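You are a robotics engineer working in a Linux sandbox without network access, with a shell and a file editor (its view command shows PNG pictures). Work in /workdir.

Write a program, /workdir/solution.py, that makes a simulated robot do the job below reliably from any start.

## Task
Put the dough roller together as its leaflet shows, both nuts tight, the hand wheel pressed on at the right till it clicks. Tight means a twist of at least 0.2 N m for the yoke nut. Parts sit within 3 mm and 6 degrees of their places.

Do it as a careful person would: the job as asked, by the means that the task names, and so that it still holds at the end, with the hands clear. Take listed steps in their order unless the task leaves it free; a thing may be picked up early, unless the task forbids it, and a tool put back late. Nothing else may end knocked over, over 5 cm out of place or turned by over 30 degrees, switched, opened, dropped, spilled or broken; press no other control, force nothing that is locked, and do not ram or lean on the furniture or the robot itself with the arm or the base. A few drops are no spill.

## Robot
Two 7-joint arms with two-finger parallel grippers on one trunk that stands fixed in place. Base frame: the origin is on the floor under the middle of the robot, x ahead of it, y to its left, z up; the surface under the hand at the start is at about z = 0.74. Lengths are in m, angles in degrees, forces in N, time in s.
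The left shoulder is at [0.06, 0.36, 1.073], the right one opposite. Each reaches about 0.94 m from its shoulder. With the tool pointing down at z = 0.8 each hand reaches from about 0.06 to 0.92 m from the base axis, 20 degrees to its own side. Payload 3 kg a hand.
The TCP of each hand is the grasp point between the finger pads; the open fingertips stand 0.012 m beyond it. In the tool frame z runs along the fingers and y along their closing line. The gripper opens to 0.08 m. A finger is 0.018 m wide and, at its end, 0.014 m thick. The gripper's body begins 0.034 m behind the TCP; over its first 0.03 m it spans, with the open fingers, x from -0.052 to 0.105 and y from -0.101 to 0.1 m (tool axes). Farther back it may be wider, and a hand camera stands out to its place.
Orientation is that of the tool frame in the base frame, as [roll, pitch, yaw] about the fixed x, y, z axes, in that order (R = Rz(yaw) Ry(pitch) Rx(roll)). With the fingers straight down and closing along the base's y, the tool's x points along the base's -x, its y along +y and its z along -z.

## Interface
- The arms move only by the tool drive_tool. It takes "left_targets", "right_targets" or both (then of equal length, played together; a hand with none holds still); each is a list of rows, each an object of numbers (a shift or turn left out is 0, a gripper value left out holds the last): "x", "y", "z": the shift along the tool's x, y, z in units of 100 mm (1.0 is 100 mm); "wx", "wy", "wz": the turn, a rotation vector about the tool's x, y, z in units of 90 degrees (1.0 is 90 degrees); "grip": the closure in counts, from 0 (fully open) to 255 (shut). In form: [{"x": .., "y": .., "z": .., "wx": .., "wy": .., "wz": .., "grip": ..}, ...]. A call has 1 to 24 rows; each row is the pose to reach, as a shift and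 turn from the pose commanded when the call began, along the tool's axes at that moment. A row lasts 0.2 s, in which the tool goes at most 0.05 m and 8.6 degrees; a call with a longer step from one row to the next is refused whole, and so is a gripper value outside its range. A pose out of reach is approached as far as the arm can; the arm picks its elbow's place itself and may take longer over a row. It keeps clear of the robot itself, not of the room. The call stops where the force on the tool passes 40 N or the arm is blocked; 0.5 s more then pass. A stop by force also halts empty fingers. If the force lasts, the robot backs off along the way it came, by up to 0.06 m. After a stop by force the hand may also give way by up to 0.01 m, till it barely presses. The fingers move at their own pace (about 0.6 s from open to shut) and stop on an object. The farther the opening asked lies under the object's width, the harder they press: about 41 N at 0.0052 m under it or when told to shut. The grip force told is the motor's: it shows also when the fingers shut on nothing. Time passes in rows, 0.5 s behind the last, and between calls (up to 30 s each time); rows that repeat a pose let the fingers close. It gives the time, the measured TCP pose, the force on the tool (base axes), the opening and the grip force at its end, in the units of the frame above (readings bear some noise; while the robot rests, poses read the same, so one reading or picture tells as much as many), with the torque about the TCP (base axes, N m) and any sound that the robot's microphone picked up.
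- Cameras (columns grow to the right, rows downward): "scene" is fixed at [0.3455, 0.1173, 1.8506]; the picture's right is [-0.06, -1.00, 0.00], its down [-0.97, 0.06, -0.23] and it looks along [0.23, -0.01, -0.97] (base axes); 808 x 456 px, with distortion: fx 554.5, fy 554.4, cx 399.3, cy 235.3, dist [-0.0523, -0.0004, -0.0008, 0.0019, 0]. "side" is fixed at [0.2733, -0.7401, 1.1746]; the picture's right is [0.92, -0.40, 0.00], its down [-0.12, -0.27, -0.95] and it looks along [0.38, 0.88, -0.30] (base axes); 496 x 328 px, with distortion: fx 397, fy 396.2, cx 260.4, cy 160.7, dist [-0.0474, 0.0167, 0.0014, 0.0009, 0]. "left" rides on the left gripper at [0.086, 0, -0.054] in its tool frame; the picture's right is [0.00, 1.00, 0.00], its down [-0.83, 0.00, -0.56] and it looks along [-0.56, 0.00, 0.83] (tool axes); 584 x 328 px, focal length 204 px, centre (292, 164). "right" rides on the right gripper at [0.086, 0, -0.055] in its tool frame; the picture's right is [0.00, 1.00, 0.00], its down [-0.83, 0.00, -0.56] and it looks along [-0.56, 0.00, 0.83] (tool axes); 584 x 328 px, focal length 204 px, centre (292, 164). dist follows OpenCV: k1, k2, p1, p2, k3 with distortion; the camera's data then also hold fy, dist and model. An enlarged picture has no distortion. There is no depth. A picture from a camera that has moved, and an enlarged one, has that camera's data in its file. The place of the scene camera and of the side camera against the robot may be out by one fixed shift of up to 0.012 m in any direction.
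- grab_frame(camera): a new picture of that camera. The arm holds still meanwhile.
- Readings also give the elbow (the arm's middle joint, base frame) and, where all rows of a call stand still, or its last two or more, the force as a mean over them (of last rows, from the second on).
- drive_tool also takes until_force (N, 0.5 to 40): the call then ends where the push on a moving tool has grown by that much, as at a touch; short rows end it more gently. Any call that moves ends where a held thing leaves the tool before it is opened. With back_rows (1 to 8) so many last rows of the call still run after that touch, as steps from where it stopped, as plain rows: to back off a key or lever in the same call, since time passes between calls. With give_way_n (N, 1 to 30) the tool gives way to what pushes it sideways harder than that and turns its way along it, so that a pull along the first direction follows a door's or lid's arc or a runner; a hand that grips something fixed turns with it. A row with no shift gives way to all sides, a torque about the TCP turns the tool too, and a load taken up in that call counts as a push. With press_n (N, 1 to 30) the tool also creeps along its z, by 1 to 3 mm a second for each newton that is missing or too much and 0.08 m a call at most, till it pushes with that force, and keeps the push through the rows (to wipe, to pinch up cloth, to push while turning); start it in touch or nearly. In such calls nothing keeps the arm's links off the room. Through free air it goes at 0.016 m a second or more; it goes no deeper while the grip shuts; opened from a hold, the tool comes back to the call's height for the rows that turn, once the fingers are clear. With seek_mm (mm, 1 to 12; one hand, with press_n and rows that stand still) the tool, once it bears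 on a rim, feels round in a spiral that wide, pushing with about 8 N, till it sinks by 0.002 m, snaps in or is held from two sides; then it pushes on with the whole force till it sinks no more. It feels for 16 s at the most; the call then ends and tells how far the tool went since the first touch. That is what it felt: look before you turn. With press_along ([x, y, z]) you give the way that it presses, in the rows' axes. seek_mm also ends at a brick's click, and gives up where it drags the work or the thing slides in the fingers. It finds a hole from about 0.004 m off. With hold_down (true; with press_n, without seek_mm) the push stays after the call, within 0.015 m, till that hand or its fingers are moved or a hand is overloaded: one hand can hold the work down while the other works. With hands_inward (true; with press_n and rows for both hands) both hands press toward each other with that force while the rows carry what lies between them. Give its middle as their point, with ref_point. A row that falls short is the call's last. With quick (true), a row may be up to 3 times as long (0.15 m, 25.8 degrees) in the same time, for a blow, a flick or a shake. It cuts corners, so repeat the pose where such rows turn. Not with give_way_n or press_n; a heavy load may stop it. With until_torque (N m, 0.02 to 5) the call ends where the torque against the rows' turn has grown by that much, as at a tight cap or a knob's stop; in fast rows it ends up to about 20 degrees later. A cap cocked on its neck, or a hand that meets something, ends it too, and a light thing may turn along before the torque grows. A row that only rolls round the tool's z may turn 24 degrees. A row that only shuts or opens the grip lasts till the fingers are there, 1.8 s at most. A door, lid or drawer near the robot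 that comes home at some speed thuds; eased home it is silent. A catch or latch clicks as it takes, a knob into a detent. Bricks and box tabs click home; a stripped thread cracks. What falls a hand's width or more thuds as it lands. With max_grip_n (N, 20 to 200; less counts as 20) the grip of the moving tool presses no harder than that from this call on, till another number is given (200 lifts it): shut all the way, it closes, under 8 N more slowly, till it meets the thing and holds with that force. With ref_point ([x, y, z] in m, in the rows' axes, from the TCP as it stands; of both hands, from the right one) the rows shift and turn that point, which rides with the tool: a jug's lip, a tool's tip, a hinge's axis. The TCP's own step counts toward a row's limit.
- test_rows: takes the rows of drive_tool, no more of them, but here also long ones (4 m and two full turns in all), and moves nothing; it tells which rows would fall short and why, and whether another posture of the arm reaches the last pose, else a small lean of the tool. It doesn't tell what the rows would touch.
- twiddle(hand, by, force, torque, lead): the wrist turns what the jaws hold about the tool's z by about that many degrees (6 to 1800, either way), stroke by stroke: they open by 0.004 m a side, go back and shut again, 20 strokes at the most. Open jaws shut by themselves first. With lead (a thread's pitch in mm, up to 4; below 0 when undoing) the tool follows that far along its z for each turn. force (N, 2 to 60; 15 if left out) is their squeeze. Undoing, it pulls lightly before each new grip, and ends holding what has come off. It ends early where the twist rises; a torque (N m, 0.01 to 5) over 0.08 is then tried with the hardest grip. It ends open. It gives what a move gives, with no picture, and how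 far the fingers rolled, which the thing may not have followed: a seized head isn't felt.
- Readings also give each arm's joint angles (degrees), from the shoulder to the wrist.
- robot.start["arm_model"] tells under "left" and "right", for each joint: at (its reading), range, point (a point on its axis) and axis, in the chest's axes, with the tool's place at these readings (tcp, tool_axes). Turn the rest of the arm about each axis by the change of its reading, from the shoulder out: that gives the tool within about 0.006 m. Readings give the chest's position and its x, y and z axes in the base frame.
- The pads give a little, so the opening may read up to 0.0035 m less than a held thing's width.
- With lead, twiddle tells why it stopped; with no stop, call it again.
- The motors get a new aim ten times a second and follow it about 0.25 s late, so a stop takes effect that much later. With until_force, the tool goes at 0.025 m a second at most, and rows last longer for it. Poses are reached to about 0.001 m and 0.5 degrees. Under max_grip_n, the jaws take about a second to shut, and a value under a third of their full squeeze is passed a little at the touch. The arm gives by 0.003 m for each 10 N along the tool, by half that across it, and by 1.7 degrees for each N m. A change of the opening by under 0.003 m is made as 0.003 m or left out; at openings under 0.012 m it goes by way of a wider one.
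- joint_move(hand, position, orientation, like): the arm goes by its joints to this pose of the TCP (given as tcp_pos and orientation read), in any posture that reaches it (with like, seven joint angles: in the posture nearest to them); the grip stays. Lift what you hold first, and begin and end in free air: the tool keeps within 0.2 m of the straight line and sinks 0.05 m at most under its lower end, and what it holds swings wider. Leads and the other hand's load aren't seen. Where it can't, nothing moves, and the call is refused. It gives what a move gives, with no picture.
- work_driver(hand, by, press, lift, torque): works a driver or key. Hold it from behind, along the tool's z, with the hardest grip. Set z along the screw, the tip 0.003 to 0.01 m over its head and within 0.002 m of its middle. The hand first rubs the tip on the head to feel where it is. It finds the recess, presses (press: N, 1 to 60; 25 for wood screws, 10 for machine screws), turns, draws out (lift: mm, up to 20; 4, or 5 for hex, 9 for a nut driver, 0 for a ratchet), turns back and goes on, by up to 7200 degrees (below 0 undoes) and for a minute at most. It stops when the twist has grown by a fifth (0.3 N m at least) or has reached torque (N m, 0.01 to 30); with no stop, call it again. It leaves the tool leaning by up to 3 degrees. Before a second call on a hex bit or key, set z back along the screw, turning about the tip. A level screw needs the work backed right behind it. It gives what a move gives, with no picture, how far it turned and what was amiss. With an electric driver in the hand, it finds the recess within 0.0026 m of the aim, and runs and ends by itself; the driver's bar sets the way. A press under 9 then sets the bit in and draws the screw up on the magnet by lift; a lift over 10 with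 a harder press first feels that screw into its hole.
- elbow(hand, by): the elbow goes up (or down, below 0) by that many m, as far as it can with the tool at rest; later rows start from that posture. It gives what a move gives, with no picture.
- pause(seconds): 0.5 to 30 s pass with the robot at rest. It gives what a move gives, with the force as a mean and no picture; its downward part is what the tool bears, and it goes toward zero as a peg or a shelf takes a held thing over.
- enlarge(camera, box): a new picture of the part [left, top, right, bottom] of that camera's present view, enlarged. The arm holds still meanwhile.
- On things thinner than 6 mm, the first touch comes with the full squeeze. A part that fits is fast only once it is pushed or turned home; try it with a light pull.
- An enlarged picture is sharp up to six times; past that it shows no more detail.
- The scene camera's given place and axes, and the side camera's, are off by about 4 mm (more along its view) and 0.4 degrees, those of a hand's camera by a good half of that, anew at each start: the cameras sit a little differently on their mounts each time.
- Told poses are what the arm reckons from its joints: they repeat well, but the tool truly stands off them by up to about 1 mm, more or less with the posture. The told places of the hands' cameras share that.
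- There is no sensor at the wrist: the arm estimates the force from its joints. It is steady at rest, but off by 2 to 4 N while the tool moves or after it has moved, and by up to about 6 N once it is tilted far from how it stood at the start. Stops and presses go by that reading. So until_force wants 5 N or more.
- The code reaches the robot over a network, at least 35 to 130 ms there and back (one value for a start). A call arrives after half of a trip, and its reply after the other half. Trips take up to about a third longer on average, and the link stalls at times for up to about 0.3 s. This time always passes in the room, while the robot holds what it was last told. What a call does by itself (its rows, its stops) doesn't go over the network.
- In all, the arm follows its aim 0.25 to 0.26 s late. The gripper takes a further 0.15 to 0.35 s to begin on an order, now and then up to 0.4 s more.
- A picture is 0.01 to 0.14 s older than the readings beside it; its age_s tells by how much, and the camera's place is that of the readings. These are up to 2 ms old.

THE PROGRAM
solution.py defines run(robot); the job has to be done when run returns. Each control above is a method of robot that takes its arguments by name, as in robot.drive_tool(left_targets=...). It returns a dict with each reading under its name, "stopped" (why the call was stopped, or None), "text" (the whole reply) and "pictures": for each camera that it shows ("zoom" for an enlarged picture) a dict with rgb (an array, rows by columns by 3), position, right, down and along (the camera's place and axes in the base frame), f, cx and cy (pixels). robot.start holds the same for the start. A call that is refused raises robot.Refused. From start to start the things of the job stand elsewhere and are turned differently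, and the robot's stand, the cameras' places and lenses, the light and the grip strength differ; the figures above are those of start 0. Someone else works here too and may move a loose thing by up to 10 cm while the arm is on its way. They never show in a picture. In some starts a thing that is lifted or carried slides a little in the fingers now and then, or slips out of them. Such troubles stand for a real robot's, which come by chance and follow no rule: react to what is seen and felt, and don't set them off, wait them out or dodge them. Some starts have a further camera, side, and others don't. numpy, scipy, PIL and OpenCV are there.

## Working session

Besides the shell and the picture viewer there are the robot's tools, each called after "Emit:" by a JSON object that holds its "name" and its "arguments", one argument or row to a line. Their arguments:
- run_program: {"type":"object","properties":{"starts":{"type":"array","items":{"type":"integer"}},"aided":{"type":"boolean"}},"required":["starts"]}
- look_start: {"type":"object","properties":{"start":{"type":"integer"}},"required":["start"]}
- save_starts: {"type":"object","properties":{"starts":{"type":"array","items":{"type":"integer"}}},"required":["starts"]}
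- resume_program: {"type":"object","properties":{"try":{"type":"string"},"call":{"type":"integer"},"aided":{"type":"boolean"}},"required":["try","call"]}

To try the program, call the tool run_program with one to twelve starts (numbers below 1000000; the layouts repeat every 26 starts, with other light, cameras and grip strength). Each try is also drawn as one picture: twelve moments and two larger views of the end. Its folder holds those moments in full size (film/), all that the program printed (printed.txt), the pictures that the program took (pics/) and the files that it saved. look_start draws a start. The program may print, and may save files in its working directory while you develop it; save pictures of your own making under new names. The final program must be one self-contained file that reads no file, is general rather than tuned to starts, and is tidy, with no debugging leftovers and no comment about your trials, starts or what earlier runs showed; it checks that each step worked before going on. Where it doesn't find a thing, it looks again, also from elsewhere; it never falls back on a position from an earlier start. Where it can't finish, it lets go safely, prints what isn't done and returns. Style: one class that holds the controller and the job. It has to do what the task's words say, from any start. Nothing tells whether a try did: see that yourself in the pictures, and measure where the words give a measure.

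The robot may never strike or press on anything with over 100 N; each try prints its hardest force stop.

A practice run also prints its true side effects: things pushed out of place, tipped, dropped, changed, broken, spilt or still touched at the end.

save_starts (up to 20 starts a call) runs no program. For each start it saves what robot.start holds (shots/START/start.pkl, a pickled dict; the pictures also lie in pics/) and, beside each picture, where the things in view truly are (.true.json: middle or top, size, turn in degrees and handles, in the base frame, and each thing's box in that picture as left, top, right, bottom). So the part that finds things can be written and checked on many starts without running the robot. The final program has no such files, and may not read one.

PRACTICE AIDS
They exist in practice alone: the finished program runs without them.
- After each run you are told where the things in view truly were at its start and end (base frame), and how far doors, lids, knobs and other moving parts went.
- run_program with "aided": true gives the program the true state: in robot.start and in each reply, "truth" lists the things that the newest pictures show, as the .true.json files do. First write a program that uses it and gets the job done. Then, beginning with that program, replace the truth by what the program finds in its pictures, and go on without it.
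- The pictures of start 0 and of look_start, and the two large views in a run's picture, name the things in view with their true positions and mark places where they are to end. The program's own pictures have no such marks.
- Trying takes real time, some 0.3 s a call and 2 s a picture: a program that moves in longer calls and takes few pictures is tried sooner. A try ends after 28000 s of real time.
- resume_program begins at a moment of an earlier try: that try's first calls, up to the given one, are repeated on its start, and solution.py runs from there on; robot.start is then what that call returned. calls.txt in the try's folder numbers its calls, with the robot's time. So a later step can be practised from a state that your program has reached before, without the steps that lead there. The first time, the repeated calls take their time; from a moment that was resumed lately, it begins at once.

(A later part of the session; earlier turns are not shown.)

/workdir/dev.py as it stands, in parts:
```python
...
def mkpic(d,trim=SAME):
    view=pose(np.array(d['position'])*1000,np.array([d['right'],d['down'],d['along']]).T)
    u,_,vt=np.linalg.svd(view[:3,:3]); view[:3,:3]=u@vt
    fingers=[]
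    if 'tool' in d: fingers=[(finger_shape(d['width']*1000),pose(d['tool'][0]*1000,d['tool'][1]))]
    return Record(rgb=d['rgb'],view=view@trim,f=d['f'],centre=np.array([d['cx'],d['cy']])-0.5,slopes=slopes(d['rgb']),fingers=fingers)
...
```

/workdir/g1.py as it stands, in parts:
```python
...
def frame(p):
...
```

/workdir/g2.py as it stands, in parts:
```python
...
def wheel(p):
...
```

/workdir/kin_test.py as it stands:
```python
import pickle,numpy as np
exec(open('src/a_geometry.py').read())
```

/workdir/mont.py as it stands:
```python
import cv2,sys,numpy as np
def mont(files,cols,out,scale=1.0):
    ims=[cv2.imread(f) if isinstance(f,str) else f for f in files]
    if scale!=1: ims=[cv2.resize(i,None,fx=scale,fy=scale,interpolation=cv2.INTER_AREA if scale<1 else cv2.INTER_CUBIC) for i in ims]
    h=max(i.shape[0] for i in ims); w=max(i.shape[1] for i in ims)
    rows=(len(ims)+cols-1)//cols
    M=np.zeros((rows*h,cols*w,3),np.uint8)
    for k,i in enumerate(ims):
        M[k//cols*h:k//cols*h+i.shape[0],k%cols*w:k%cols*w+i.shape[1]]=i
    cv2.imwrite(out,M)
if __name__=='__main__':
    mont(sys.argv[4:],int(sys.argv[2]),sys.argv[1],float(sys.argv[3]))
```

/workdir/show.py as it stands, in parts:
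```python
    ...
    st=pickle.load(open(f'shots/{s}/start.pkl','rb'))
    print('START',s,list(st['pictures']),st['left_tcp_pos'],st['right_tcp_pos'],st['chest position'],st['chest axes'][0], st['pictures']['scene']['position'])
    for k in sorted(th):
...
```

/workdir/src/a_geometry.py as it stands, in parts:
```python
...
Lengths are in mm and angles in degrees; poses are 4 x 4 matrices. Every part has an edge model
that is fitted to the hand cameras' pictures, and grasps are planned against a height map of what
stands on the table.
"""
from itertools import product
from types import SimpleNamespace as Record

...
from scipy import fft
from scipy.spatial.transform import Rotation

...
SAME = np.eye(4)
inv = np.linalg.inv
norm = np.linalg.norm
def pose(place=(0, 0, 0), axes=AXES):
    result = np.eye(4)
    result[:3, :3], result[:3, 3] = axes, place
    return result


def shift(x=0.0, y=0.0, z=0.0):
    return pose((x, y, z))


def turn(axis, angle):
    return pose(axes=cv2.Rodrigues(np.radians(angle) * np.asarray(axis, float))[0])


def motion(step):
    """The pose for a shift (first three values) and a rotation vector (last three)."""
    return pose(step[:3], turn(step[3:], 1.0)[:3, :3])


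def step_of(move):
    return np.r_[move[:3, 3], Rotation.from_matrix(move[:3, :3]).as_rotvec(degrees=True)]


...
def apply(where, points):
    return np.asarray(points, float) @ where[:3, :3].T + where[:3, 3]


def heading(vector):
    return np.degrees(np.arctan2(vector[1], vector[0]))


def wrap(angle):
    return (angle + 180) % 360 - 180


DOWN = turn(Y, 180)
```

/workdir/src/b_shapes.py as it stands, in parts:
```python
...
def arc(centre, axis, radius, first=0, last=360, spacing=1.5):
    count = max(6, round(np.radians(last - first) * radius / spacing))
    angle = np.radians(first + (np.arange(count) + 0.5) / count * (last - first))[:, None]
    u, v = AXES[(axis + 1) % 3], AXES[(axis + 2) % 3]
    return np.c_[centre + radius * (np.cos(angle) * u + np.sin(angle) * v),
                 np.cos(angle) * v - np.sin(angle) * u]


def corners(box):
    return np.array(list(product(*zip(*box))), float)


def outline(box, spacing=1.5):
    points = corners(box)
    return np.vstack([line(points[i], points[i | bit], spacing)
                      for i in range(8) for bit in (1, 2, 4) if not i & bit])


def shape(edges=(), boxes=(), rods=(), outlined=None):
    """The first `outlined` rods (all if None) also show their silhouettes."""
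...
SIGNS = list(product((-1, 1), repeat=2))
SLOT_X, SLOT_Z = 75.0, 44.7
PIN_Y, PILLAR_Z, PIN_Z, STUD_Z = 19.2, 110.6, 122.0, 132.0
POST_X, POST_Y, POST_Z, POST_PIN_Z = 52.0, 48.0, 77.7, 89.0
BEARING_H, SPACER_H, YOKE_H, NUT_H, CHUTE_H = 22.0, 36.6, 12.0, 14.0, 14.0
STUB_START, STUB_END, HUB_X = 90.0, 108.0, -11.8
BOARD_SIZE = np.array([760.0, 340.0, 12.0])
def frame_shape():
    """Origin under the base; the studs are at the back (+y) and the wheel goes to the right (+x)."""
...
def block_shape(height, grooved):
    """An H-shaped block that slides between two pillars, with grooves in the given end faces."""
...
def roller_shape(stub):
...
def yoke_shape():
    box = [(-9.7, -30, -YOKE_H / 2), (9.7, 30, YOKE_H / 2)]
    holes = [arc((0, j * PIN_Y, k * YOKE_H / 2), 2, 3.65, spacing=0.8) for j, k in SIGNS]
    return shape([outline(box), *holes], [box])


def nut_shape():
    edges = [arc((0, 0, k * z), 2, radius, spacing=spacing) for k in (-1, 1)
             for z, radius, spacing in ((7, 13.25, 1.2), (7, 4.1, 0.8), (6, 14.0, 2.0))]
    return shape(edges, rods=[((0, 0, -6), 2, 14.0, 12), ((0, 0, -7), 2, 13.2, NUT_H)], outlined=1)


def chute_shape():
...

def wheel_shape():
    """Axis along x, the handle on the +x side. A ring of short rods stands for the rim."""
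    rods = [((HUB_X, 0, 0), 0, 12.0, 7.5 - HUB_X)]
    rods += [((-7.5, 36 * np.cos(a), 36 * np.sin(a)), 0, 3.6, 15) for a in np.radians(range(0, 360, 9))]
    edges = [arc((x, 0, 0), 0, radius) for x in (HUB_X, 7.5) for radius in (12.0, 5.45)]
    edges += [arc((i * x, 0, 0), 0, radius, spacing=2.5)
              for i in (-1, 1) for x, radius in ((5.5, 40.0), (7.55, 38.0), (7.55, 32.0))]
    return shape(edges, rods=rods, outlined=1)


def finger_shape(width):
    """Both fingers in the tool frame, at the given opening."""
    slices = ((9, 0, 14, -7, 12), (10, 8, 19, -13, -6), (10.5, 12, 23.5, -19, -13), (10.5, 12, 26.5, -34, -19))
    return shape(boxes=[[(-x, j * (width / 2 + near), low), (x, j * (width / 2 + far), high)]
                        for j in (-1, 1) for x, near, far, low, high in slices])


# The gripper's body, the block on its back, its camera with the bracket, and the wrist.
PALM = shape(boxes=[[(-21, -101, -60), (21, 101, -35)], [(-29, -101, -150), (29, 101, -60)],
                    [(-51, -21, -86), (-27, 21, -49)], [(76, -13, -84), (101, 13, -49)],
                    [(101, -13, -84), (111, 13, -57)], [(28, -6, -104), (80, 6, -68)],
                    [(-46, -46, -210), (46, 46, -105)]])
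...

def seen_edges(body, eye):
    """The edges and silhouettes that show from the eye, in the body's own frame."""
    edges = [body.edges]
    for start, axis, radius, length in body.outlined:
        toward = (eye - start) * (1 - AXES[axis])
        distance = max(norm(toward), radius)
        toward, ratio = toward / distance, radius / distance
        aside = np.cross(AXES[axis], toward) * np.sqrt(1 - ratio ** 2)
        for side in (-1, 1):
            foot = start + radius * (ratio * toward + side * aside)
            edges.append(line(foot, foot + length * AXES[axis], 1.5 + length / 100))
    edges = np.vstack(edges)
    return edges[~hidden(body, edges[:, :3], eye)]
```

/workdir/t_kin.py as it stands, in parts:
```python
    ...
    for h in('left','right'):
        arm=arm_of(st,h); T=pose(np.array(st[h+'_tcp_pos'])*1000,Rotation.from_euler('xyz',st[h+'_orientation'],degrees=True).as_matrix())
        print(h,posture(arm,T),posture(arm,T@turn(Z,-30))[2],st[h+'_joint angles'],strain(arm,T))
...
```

View /workdir/v/a.png

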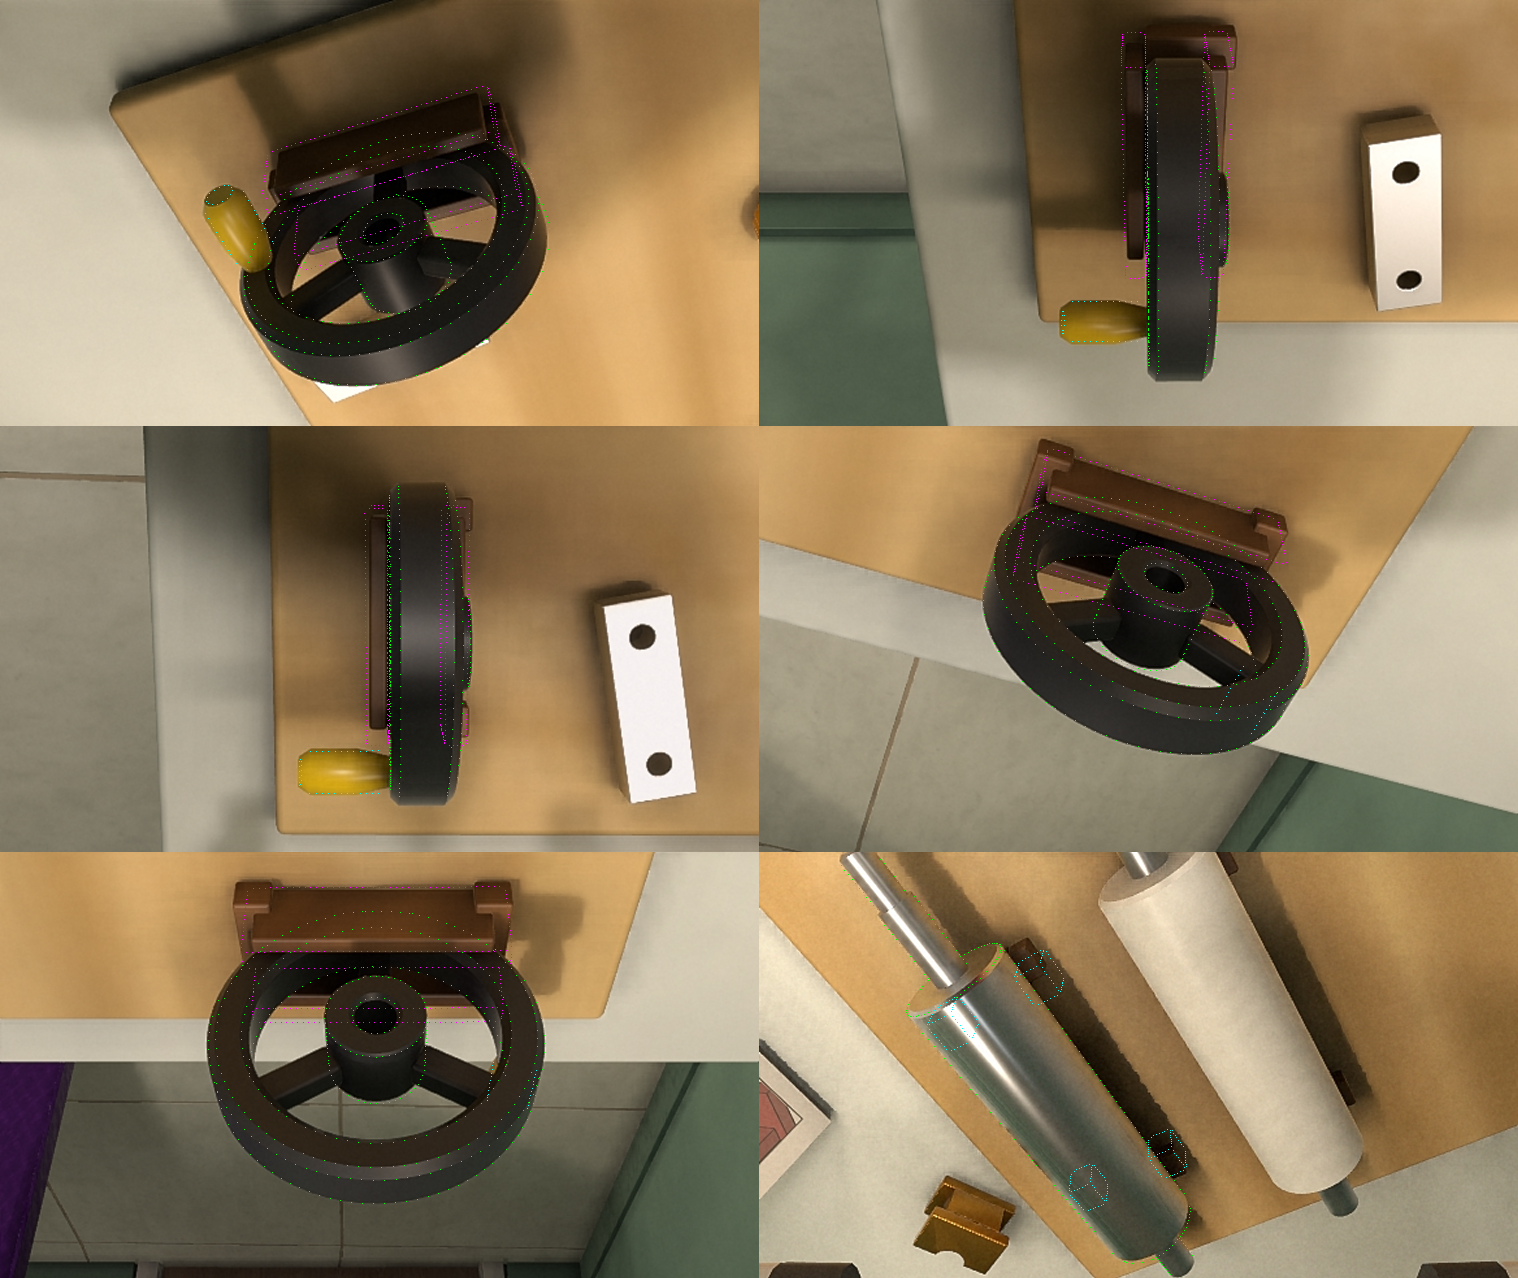

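```bash
cd /workdir && python3 - <<'E'
import re
def sub(f,a,b,n=1):
    s=open(f).read(); assert s.count(a)>=1,(f,a); open(f,'w').write(s.replace(a,b) if n==0 else s.replace(a,b,n))
sub('src/a_geometry.py','from itertools import product\n','from heapq import heappop, heappush\nfrom itertools import islice, product\n')
sub('src/a_geometry.py','def heading(vector):','def unit(vectors):\n    return vectors / (norm(vectors, axis=-1, keepdims=True) + 1e-9)\n\n\ndef dot(first, second):\n    return (first * second).sum(-1)\n\n\ndef heading(vector):')
s=open('src/b_shapes.py').read()
a=s.index('def wheel_shape'); b=s.index('def finger_shape')
s=s[:a]+'''def wheel_shape():
    """Axis along x, the handle on the +x side at +y. A ring of short rods stands for the rim."""
    rods = [((HUB_X, 0, 0), 0, 12.0, RIM_X - HUB_X), ((13, 35, 0), 0, 5.5, 15), ((RIM_X, 35, 0), 0, 4.0, 23.5)]
    rods += [((-RIM_X, 36 * np.cos(a), 36 * np.sin(a)), 0, 3.6, 15) for a in np.radians(range(0, 360, 9))]
    edges = [arc((x, 0, 0), 0, radius) for x in (HUB_X, RIM_X) for radius in (12.0, 5.45)]
    edges += [arc((i * x, 0, 0), 0, radius, spacing=2.5)
              for i in (-1, 1) for x, radius in ((5.5, 40.0), (7.55, 38.0), (7.55, 32.0))]
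    return shape([*edges, arc((31, 35, 0), 0, 4.0)], rods=rods, outlined=2)


def board_shape():
    """Origin in the middle of the top; +y is the back. Chocks and a cradle hold rollers and wheel."""
    top = [(*-BOARD_SIZE[:2] / 2, -BOARD_SIZE[2]), (*BOARD_SIZE[:2] / 2, 0)]
    chocks = [[(-275 + i * 37, y + j * 11, 0), (-275 + i * 54, y + j * 24, 13)] for y in (50, 120) for i, j in SIGNS]
    cradle = [[(336 + i * 8, 64, 0), (336 + i * 16, 138, 23)] for i in (-1, 1)]
    cradle += [[(320, 101 + j * 27, 0), (352, 101 + j * 37, 23)] for j in (-1, 1)]
    edges = outline(top, 10)
    return shape([edges[edges[:, 2] == 0]], [top, *chocks, *cradle])


'''+s[b:]
s=s.replace('STUB_START, STUB_END, HUB_X = 90.0, 108.0, -11.8','STUB_START, STUB_END, HUB_X, RIM_X = 90.0, 108.0, -11.8, 7.5')
s=s.replace('def seen_edges','''def touches(body, points, margin):
    """Whether any of the points, in the body's own frame, lies in it or this close to it."""
    points = points[((points > body.bounds[0] - margin) & (points < body.bounds[1] + margin)).all(1)]
    hits = [((points > low - margin) & (points < high + margin)).all(1) for low, high in body.boxes]
    for start, axis, radius, length in body.rods:
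        offset = points - start
        hits.append((offset ** 2 @ (1 - AXES[axis]) < (radius + margin) ** 2)
                    & (abs(offset[:, axis] - length / 2) < length / 2 + margin))
    return np.any(hits)


def seen_edges''')
open('src/b_shapes.py','w').write(s)
E
cat > src/d_parts.py <<'E'
# ---------------------------------------------------------------------------------------- parts
# A grasp is the tool's pose in the part's frame, the width between the pads, a cost, and whether
# the part can be fitted with it or only be moved about.

def pinches(width, closing, leans, backs=(0,), places=(SAME,), cost=0.0, fits=True):
    """Grasps that close along the part's x or y, leaning about that line, either way round."""
    across = turn(Z, 90) if closing is X else SAME
    return [(place @ across @ turn(Y, lean) @ shift(z=back) @ turn(Z, flip) @ DOWN, width, cost + 0.15 * rank, fits)
            for place in places for lean in leans for rank, back in enumerate(backs) for flip in (0, 180)]


def block_grasps(height):
    rise = height / 2 - 9
    around = np.arange(-180, 180, 7.5)
    return [*pinches(24, X, np.arange(-30, 31, 7.5), (9,), [shift(z=rise)]),
            *pinches(24, X, np.arange(150, 211, 7.5), (9,), [shift(z=-rise)]),
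            *pinches(24, X, around, (5, 9), cost=0.5), *pinches(34, Y, around, (5, 9), cost=0.5, fits=False)]


def roller_grasps():
    return [grasp for x in (0, -12, 12, -24, 24) for grasp in pinches(
        36, Y, (0, -10, 10, -20, 20, -27, 27, -33, 33), (2,), [shift(x) @ roll for roll in ROLLS], abs(x) / 12)]


def yoke_grasps():
    faces = [SAME, turn(Y, 180)]
    return [*pinches(60, Y, np.arange(-60, 61, 7.5), (8, 10, 12), faces), *pinches(20, X, LEANS, (8, 10), faces, 0.5)]


def nut_grasps():
    """Only an upright hand can spin a nut."""
    sides = [turn(Z, angle) for angle in range(0, 180, 20)]
    return [*pinches(28, Y, (0,), (8, 10), sides), *pinches(28, Y, (-12, 12, -24, 24), (8, 10), sides, fits=False)]


def chute_grasps():
    return [*pinches(14, X, LEANS, (9.3, 11, 12.5), [shift(x, y) for x in (-52, 52) for y in (0, -9, 9, -16, 16)]),
            *pinches(56, Y, LEANS, (7.5, 10), [shift(x) for x in (-50, 50)], 0.5, fits=False)]


def wheel_grasps():
    """The rim is pinched by its faces, with the fingers pointing at the hub or past it."""
    return pinches(15, X, range(-50, 51, 10), (3,), [turn(X, a) @ shift(z=37) for a in range(0, 360, 10)])


def kind(name, body, seats=(), grasps=(), alike=(SAME,), rests=(SAME,), entry=0.0, spin=None, fall=0):
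    """What is known of a kind of part.

    seats: its places on the frame. alike: turns with which it fits there as well. rests: the ways
    in which it can lie, the right way up first. entry: how far from its seat it meets its guides.
    spin: the axis about which it is round. fall: how far it may slide down its guides by itself.
    """
    grasps = Record(**dict(zip(("tools", "widths", "costs", "fits"), map(np.array, zip(*grasps)))))
    return Record(name=name, shape=body, seats=seats, grasps=grasps, alike=alike, rests=rests,
                  entry=entry, spin=spin, fall=fall)


def both_sides(y, z):
    return [shift(x, y, z) for x in (-SLOT_X, SLOT_X)]


LEANS = (0, -8, 8, -16, 16, -24, 24, -32, 32)
HALF_TURN = [SAME, turn(Z, 180)]
ANY_HALF_TURN = [*HALF_TURN, turn(X, 180), turn(Y, 180)]
ROLLS = [turn(X, roll) for roll in (0, -6, 6, -12, 12, -18, 18)]
LYING = [SAME, turn(Y, 90), turn(X, 90)]
DRIVE_Z = SLOT_Z + BEARING_H
PRESSURE_Z = DRIVE_Z + SPACER_H

BOARD = kind("board", board_shape())
FRAME = kind("frame", frame_shape())
BEARING = kind("bearing", block_shape(BEARING_H, (1,)), both_sides(0, SLOT_Z + BEARING_H / 2),
               block_grasps(BEARING_H), HALF_TURN, [*LYING, turn(X, 180)], PILLAR_Z - SLOT_Z, fall=42)
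DRIVE = kind("drive roller", roller_shape(True), [shift(z=DRIVE_Z)], roller_grasps(), ROLLS,
             entry=PILLAR_Z - DRIVE_Z + 6, spin=X, fall=4)
SPACER = kind("spacer", block_shape(SPACER_H, (-1, 1)), both_sides(0, DRIVE_Z + SPACER_H / 2),
              block_grasps(SPACER_H), ANY_HALF_TURN, LYING, PILLAR_Z - DRIVE_Z, fall=12)
PRESSURE = kind("pressure roller", roller_shape(False), [shift(z=PRESSURE_Z)], roller_grasps(),
                [roll @ flip for roll in ROLLS for flip in HALF_TURN], entry=18, spin=X)
YOKE = kind("yoke", yoke_shape(), both_sides(0, PILLAR_Z + YOKE_H / 2), yoke_grasps(), ANY_HALF_TURN,
            [SAME, turn(Y, 90)], STUD_Z - PILLAR_Z)
NUT = kind("nut", nut_shape(), both_sides(PIN_Y, PILLAR_Z + YOKE_H + NUT_H / 2), nut_grasps(),
           [turn(Z, angle) for angle in range(0, 360, 20)], entry=STUD_Z - PILLAR_Z - YOKE_H, spin=Z)
CHUTE = kind("chute", chute_shape(), [shift(0, y, POST_Z + CHUTE_H / 2) for y in (-POST_Y, POST_Y)],
             chute_grasps(), HALF_TURN, entry=POST_PIN_Z - POST_Z, fall=3)
WHEEL = kind("hand wheel", wheel_shape(), [shift(STUB_START - HUB_X, 0, DRIVE_Z)], wheel_grasps(),
             [turn(X, angle) for angle in range(-210, 31, 5)], entry=STUB_END - STUB_START)
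STEPS = [BEARING, DRIVE, SPACER, PRESSURE, YOKE, NUT, CHUTE, WHEEL]


def part(what, where):
    """A part on the table; `seat` is its pose on the frame once it is there."""
    return Record(kind=what, where=where, seat=None)


def height_range(body, where):
    """The lowest and highest z of a body."""
    heights = [apply(where, corners(box))[:, 2] for box in body.boxes]
    for start, axis, radius, length in body.rods:
        ends = apply(where, [start, start + length * AXES[axis]])[:, 2]
        swell = radius * np.sqrt(max(0, 1 - where[2, axis] ** 2))
        heights += [ends - swell, ends + swell]
    heights = np.concatenate(heights)
    return heights.min(), heights.max()


def resting(body, axes, place, level):
    """The pose with these axes at this place that just touches a level surface."""
    where = pose((*place[:2], 0), axes[:3, :3])
    return shift(z=level - height_range(body, where)[0]) @ where


E
cat > src/e_space.py <<'E'
# ----------------------------------------------------------------------------------- free space

MAP_SIZE = 1400
MARGINS = (1, 2, 4, 7)
CROWDING = np.array([3.0, 1.0, 0.3, 0.0])


def stamps(body, where):
    """The body as flat-topped outlines: (height, points)."""
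    boxes = list(body.boxes)
    for start, axis, radius, length in body.rods:
        for angle in np.radians((15, 35, 55, 75)):
            half = radius * 1.06 * (np.cos(angle) * AXES[axis - 1] + np.sin(angle) * AXES[axis - 2])
            boxes.append([start - half, start + half + length * AXES[axis]])
    points = [apply(where, corners(box)) for box in boxes]
    return [(box[:, 2].max(), box[:, :2]) for box in points]


def height_map(middle, level, bodies):
    """Heights on a 1 mm grid, once for each margin that is kept round things."""
    origin = np.round(middle[:2]) - MAP_SIZE / 2
    heights = np.full((MAP_SIZE, MAP_SIZE), level, np.float32)
    for top, points in sorted((s for body in bodies for s in stamps(*body)), key=lambda s: s[0]):
        hull = cv2.convexHull(np.round(points - origin).astype(np.int32))
        cv2.fillConvexPoly(heights, hull, float(top))
    discs = [cv2.getStructuringElement(cv2.MORPH_ELLIPSE, (2 * margin + 1,) * 2) for margin in MARGINS]
    return Record(origin=origin, heights=cv2.merge([cv2.dilate(heights, disc) for disc in discs]))


def headroom(ground, points):
    """For each margin, how far the lowest of the points is above what stands under it."""
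    cells = np.clip(np.round(points[:, :2] - ground.origin), 0, MAP_SIZE - 1).astype(int)
    return (points[:, 2:] - ground.heights[cells[:, 1], cells[:, 0]]).min(0)


def crowding(ground, points, spare=0.0):
    """The cost of having points there, and by how much of `spare` they are best raised."""
    lifts = np.maximum(1.1 - headroom(ground, points), 0)
    costs = np.where(lifts <= spare, CROWDING + lifts / 8, np.inf)
    return costs.min(), lifts[costs.argmin()]


def skin(boxes, spacing):
    """Points all over the faces of boxes."""
    points = []
    for low, high in boxes:
        ticks = [np.linspace(a, b, int(np.ceil((b - a) / spacing)) + 1) for a, b in zip(low, high)]
        grid = np.stack(np.meshgrid(*ticks), -1).reshape(-1, 3)
        points.append(grid[((grid == low) | (grid == high)).any(1)])
    return np.vstack(points)


PALM_SKIN = skin(PALM.boxes + np.array([[-1.0], [1.0]]), 6.5)
FINGER_SKIN = skin(finger_shape(0).boxes[:4], 3.5)
HAND_CORNERS = np.vstack([corners(box) for box in (*PALM.boxes, *finger_shape(20).boxes)])


def hand_points(*widths):
    fingers = np.vstack([FINGER_SKIN - Y * width / 2 for width in widths])
    return np.vstack([PALM_SKIN, fingers, fingers * (1, -1, 1)])


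def backed_off(tool, distance):
    """The tool raised as steeply as it can be with something between its fingers."""
    return pose(unit(Z - tool[:3, 1] * tool[2, 1]) * distance) @ tool


def ranked(costs, surcharge, limit=4000):
    """Yield (total, index, details) by rising total; surcharges are worked out only as needed."""
    queue = []
    for index in np.argsort(costs)[:limit]:
        while queue and queue[0][0] <= costs[index]:
            yield heappop(queue)
        extra, details = surcharge(index)
        if np.isfinite(extra):
            heappush(queue, (costs[index] + extra, index, details))
    yield from sorted(queue)


# ----------------------------------------------------------------------------------------- arms

def tool_of(reading, name):
    return pose(np.array(reading[name + "_tcp_pos"]) * 1000,
                Rotation.from_euler("xyz", reading[name + "_orientation"], degrees=True).as_matrix())


def view_of(data):
    left, _, right = np.linalg.svd(np.array([data["right"], data["down"], data["along"]]).T)
    return pose(np.array(data["position"]) * 1000, left @ right)


def arm_of(start, name):
    """An arm's links, its wrist's range, its camera, and what it holds by which grasp."""
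    model, camera = start["arm_model"][name], start["pictures"][name]
    points = np.array(model["point"]) * 1000
    side = 1 if name == "left" else -1
    hand = np.array(model["tcp"]) * 1000 - points[5]
    drop = hand @ model["tool_axes"][2]
    return Record(name=name, shoulder=points[0] + np.array(start["chest position"]) * 1000,
                  upper=norm(points[3] - points[0]), fore=norm(points[5] - points[3]), drop=drop,
                  crank=np.sqrt(hand @ hand - drop ** 2), twists=np.sort(side * np.array(model["range"][6])),
                  home=shift(330, side * 420, 1170) @ DOWN, mount=inv(tool_of(start, name)) @ view_of(camera),
                  f=camera["f"], size=np.array(camera["rgb"].shape[1::-1]), trim=SAME, holds=None, grasp=None)


def posture(arm, tools):
    """The arm's stretch, wrist bend and hand twist at tool poses, with the elbow up."""
    along = tools[..., :3, 2]
    hub = tools[..., :3, 3] - arm.drop * along - arm.shoulder
    forearm = unit(hub)
    for _ in range(4):
        outward = unit(forearm - along * dot(forearm, along)[..., None])
        wrist = hub - arm.crank * outward
        stretch = norm(wrist, axis=-1, keepdims=True)
        way = wrist / stretch
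        near = (arm.upper ** 2 - arm.fore ** 2 + stretch ** 2) / (2 * stretch)
        elbow = near * way + np.sqrt(np.maximum(arm.upper ** 2 - near ** 2, 0)) * unit(Z - way * way[..., 2:])
        forearm = unit(wrist - elbow)
    twist = np.degrees(np.arctan2(dot(outward, tools[..., :3, 1]), -dot(outward, tools[..., :3, 0])))
    middle = arm.twists.mean()
    return stretch[..., 0], np.degrees(np.arccos(dot(forearm, along))), middle + wrap(-twist - middle)


def strain(arm, tools):
    """How awkward tool poses are for an arm; infinite where they are out of reach."""
    stretch, bend, twist = posture(arm, tools)
    spare = np.minimum(twist - arm.twists[0], arm.twists[1] - twist)
    cost = (np.maximum(stretch - 660, 0) ** 2 / 800 + np.maximum(270 - stretch, 0) / 25
            + np.maximum(45 - spare, 0) / 15 + np.maximum(35 - bend, 0) / 10 + (1 + tools[..., 2, 2]) * 4)
    possible = (stretch > 190) & (stretch < arm.upper + arm.fore - 9) & (spare > 8) & (bend > 12)
    return np.where(possible & (tools[..., 2, 2] < -0.4), cost, np.inf)


def yaw_and_lean(tool):
    """Split the tool's attitude into a turn about the vertical and a lean in the turned axes."""
    lean = unit(np.cross(-Z, tool[:3, 2])) * np.degrees(np.arccos(np.clip(-tool[2, 2], -1, 1)))
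    yaw = heading(-(turn(lean, -1.0) @ tool)[:2, 0])
    return yaw, turn(Z, -yaw)[:3, :3] @ lean


def sweep(arm, start, goal):
    """Poses from over the start to over the goal, round the shoulder and the wrist's stop."""
    (yaw0, lean0), (yaw1, lean1) = yaw_and_lean(start), yaw_and_lean(goal)
    swing = wrap(heading(goal[:3, 3] - arm.shoulder) - heading(start[:3, 3] - arm.shoulder))
    expected = swing + posture(arm, goal)[2] - posture(arm, start)[2]
    yaw1 = yaw0 + expected + wrap(yaw1 - yaw0 - expected)
    first, last = start[:3, 3], goal[:3, 3]
    radii = [norm((end - arm.shoulder)[:2]) for end in (first, last)]
    count = int(max(norm(last - first) / 40, abs(yaw1 - yaw0) / 7.5, norm(lean1 - lean0) / 6)) + 1
    poses = []
    for share in np.linspace(0, 1, count + 1):
        place = first + share * (last - first)
        out = (place - arm.shoulder)[:2]
        place[:2] += out * max(0, min(340, np.interp(share, (0, 1), radii)) / norm(out) - 1)
        attitude = turn(Z, yaw0 + share * (yaw1 - yaw0)) @ turn(lean0 + share * (lean1 - lean0), 1.0) @ DOWN
        poses.append(pose(place, attitude[:3, :3]))
    return poses


def route(arm, start, goal, ground, points, height=20):
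    """A way to the goal on which the points (tool frame) stay this high over everything."""
    poses = sweep(arm, start, goal)
    lifts = np.array([max(0, height - headroom(ground, apply(tool, points))[-1]) for tool in poses])
    lifts = maximum_filter1d(lifts, 3)
    lifts = np.minimum(np.maximum.accumulate(lifts), np.maximum.accumulate(lifts[::-1])[::-1])
    return [*(shift(z=lift) @ tool for lift, tool in zip(lifts, poses)), goal]


def in_steps(start, poses, stride, swivel=8.0):
    """Fill in poses so that no step is longer than a row may be."""
    steps = []
    for goal in poses:
        move = step_of(inv(start) @ goal)
        count = int(np.ceil(max(norm(move[:3]) / stride, norm(move[3:]) / swivel) - 1e-3))
        steps += [start @ motion(move * (k + 1) / count) for k in range(count)]
        start = goal
    return steps


def rows_for(start, poses):
    scale = np.repeat((100.0, 90.0), 3)
    return [dict(zip(("x", "y", "z", "wx", "wy", "wz"), map(float, step_of(inv(start) @ goal) / scale)))
            for goal in poses]


E
sed -i 's/^from scipy.spatial.transform import Rotation/from scipy.ndimage import maximum_filter1d\n&/' src/a_geometry.py
python3 -c "
import time;t=time.time()
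from dev import *
print(time.time()-t,[(k.name,len(k.grasps.tools)) for k in STEPS])"
```

```text
0.4667332172393799 [('bearing', 420), ('drive roller', 630), ('spacer', 420), ('pressure roller', 630), ('yoke', 276), ('nut', 180), ('chute', 612), ('hand wheel', 792)]
```

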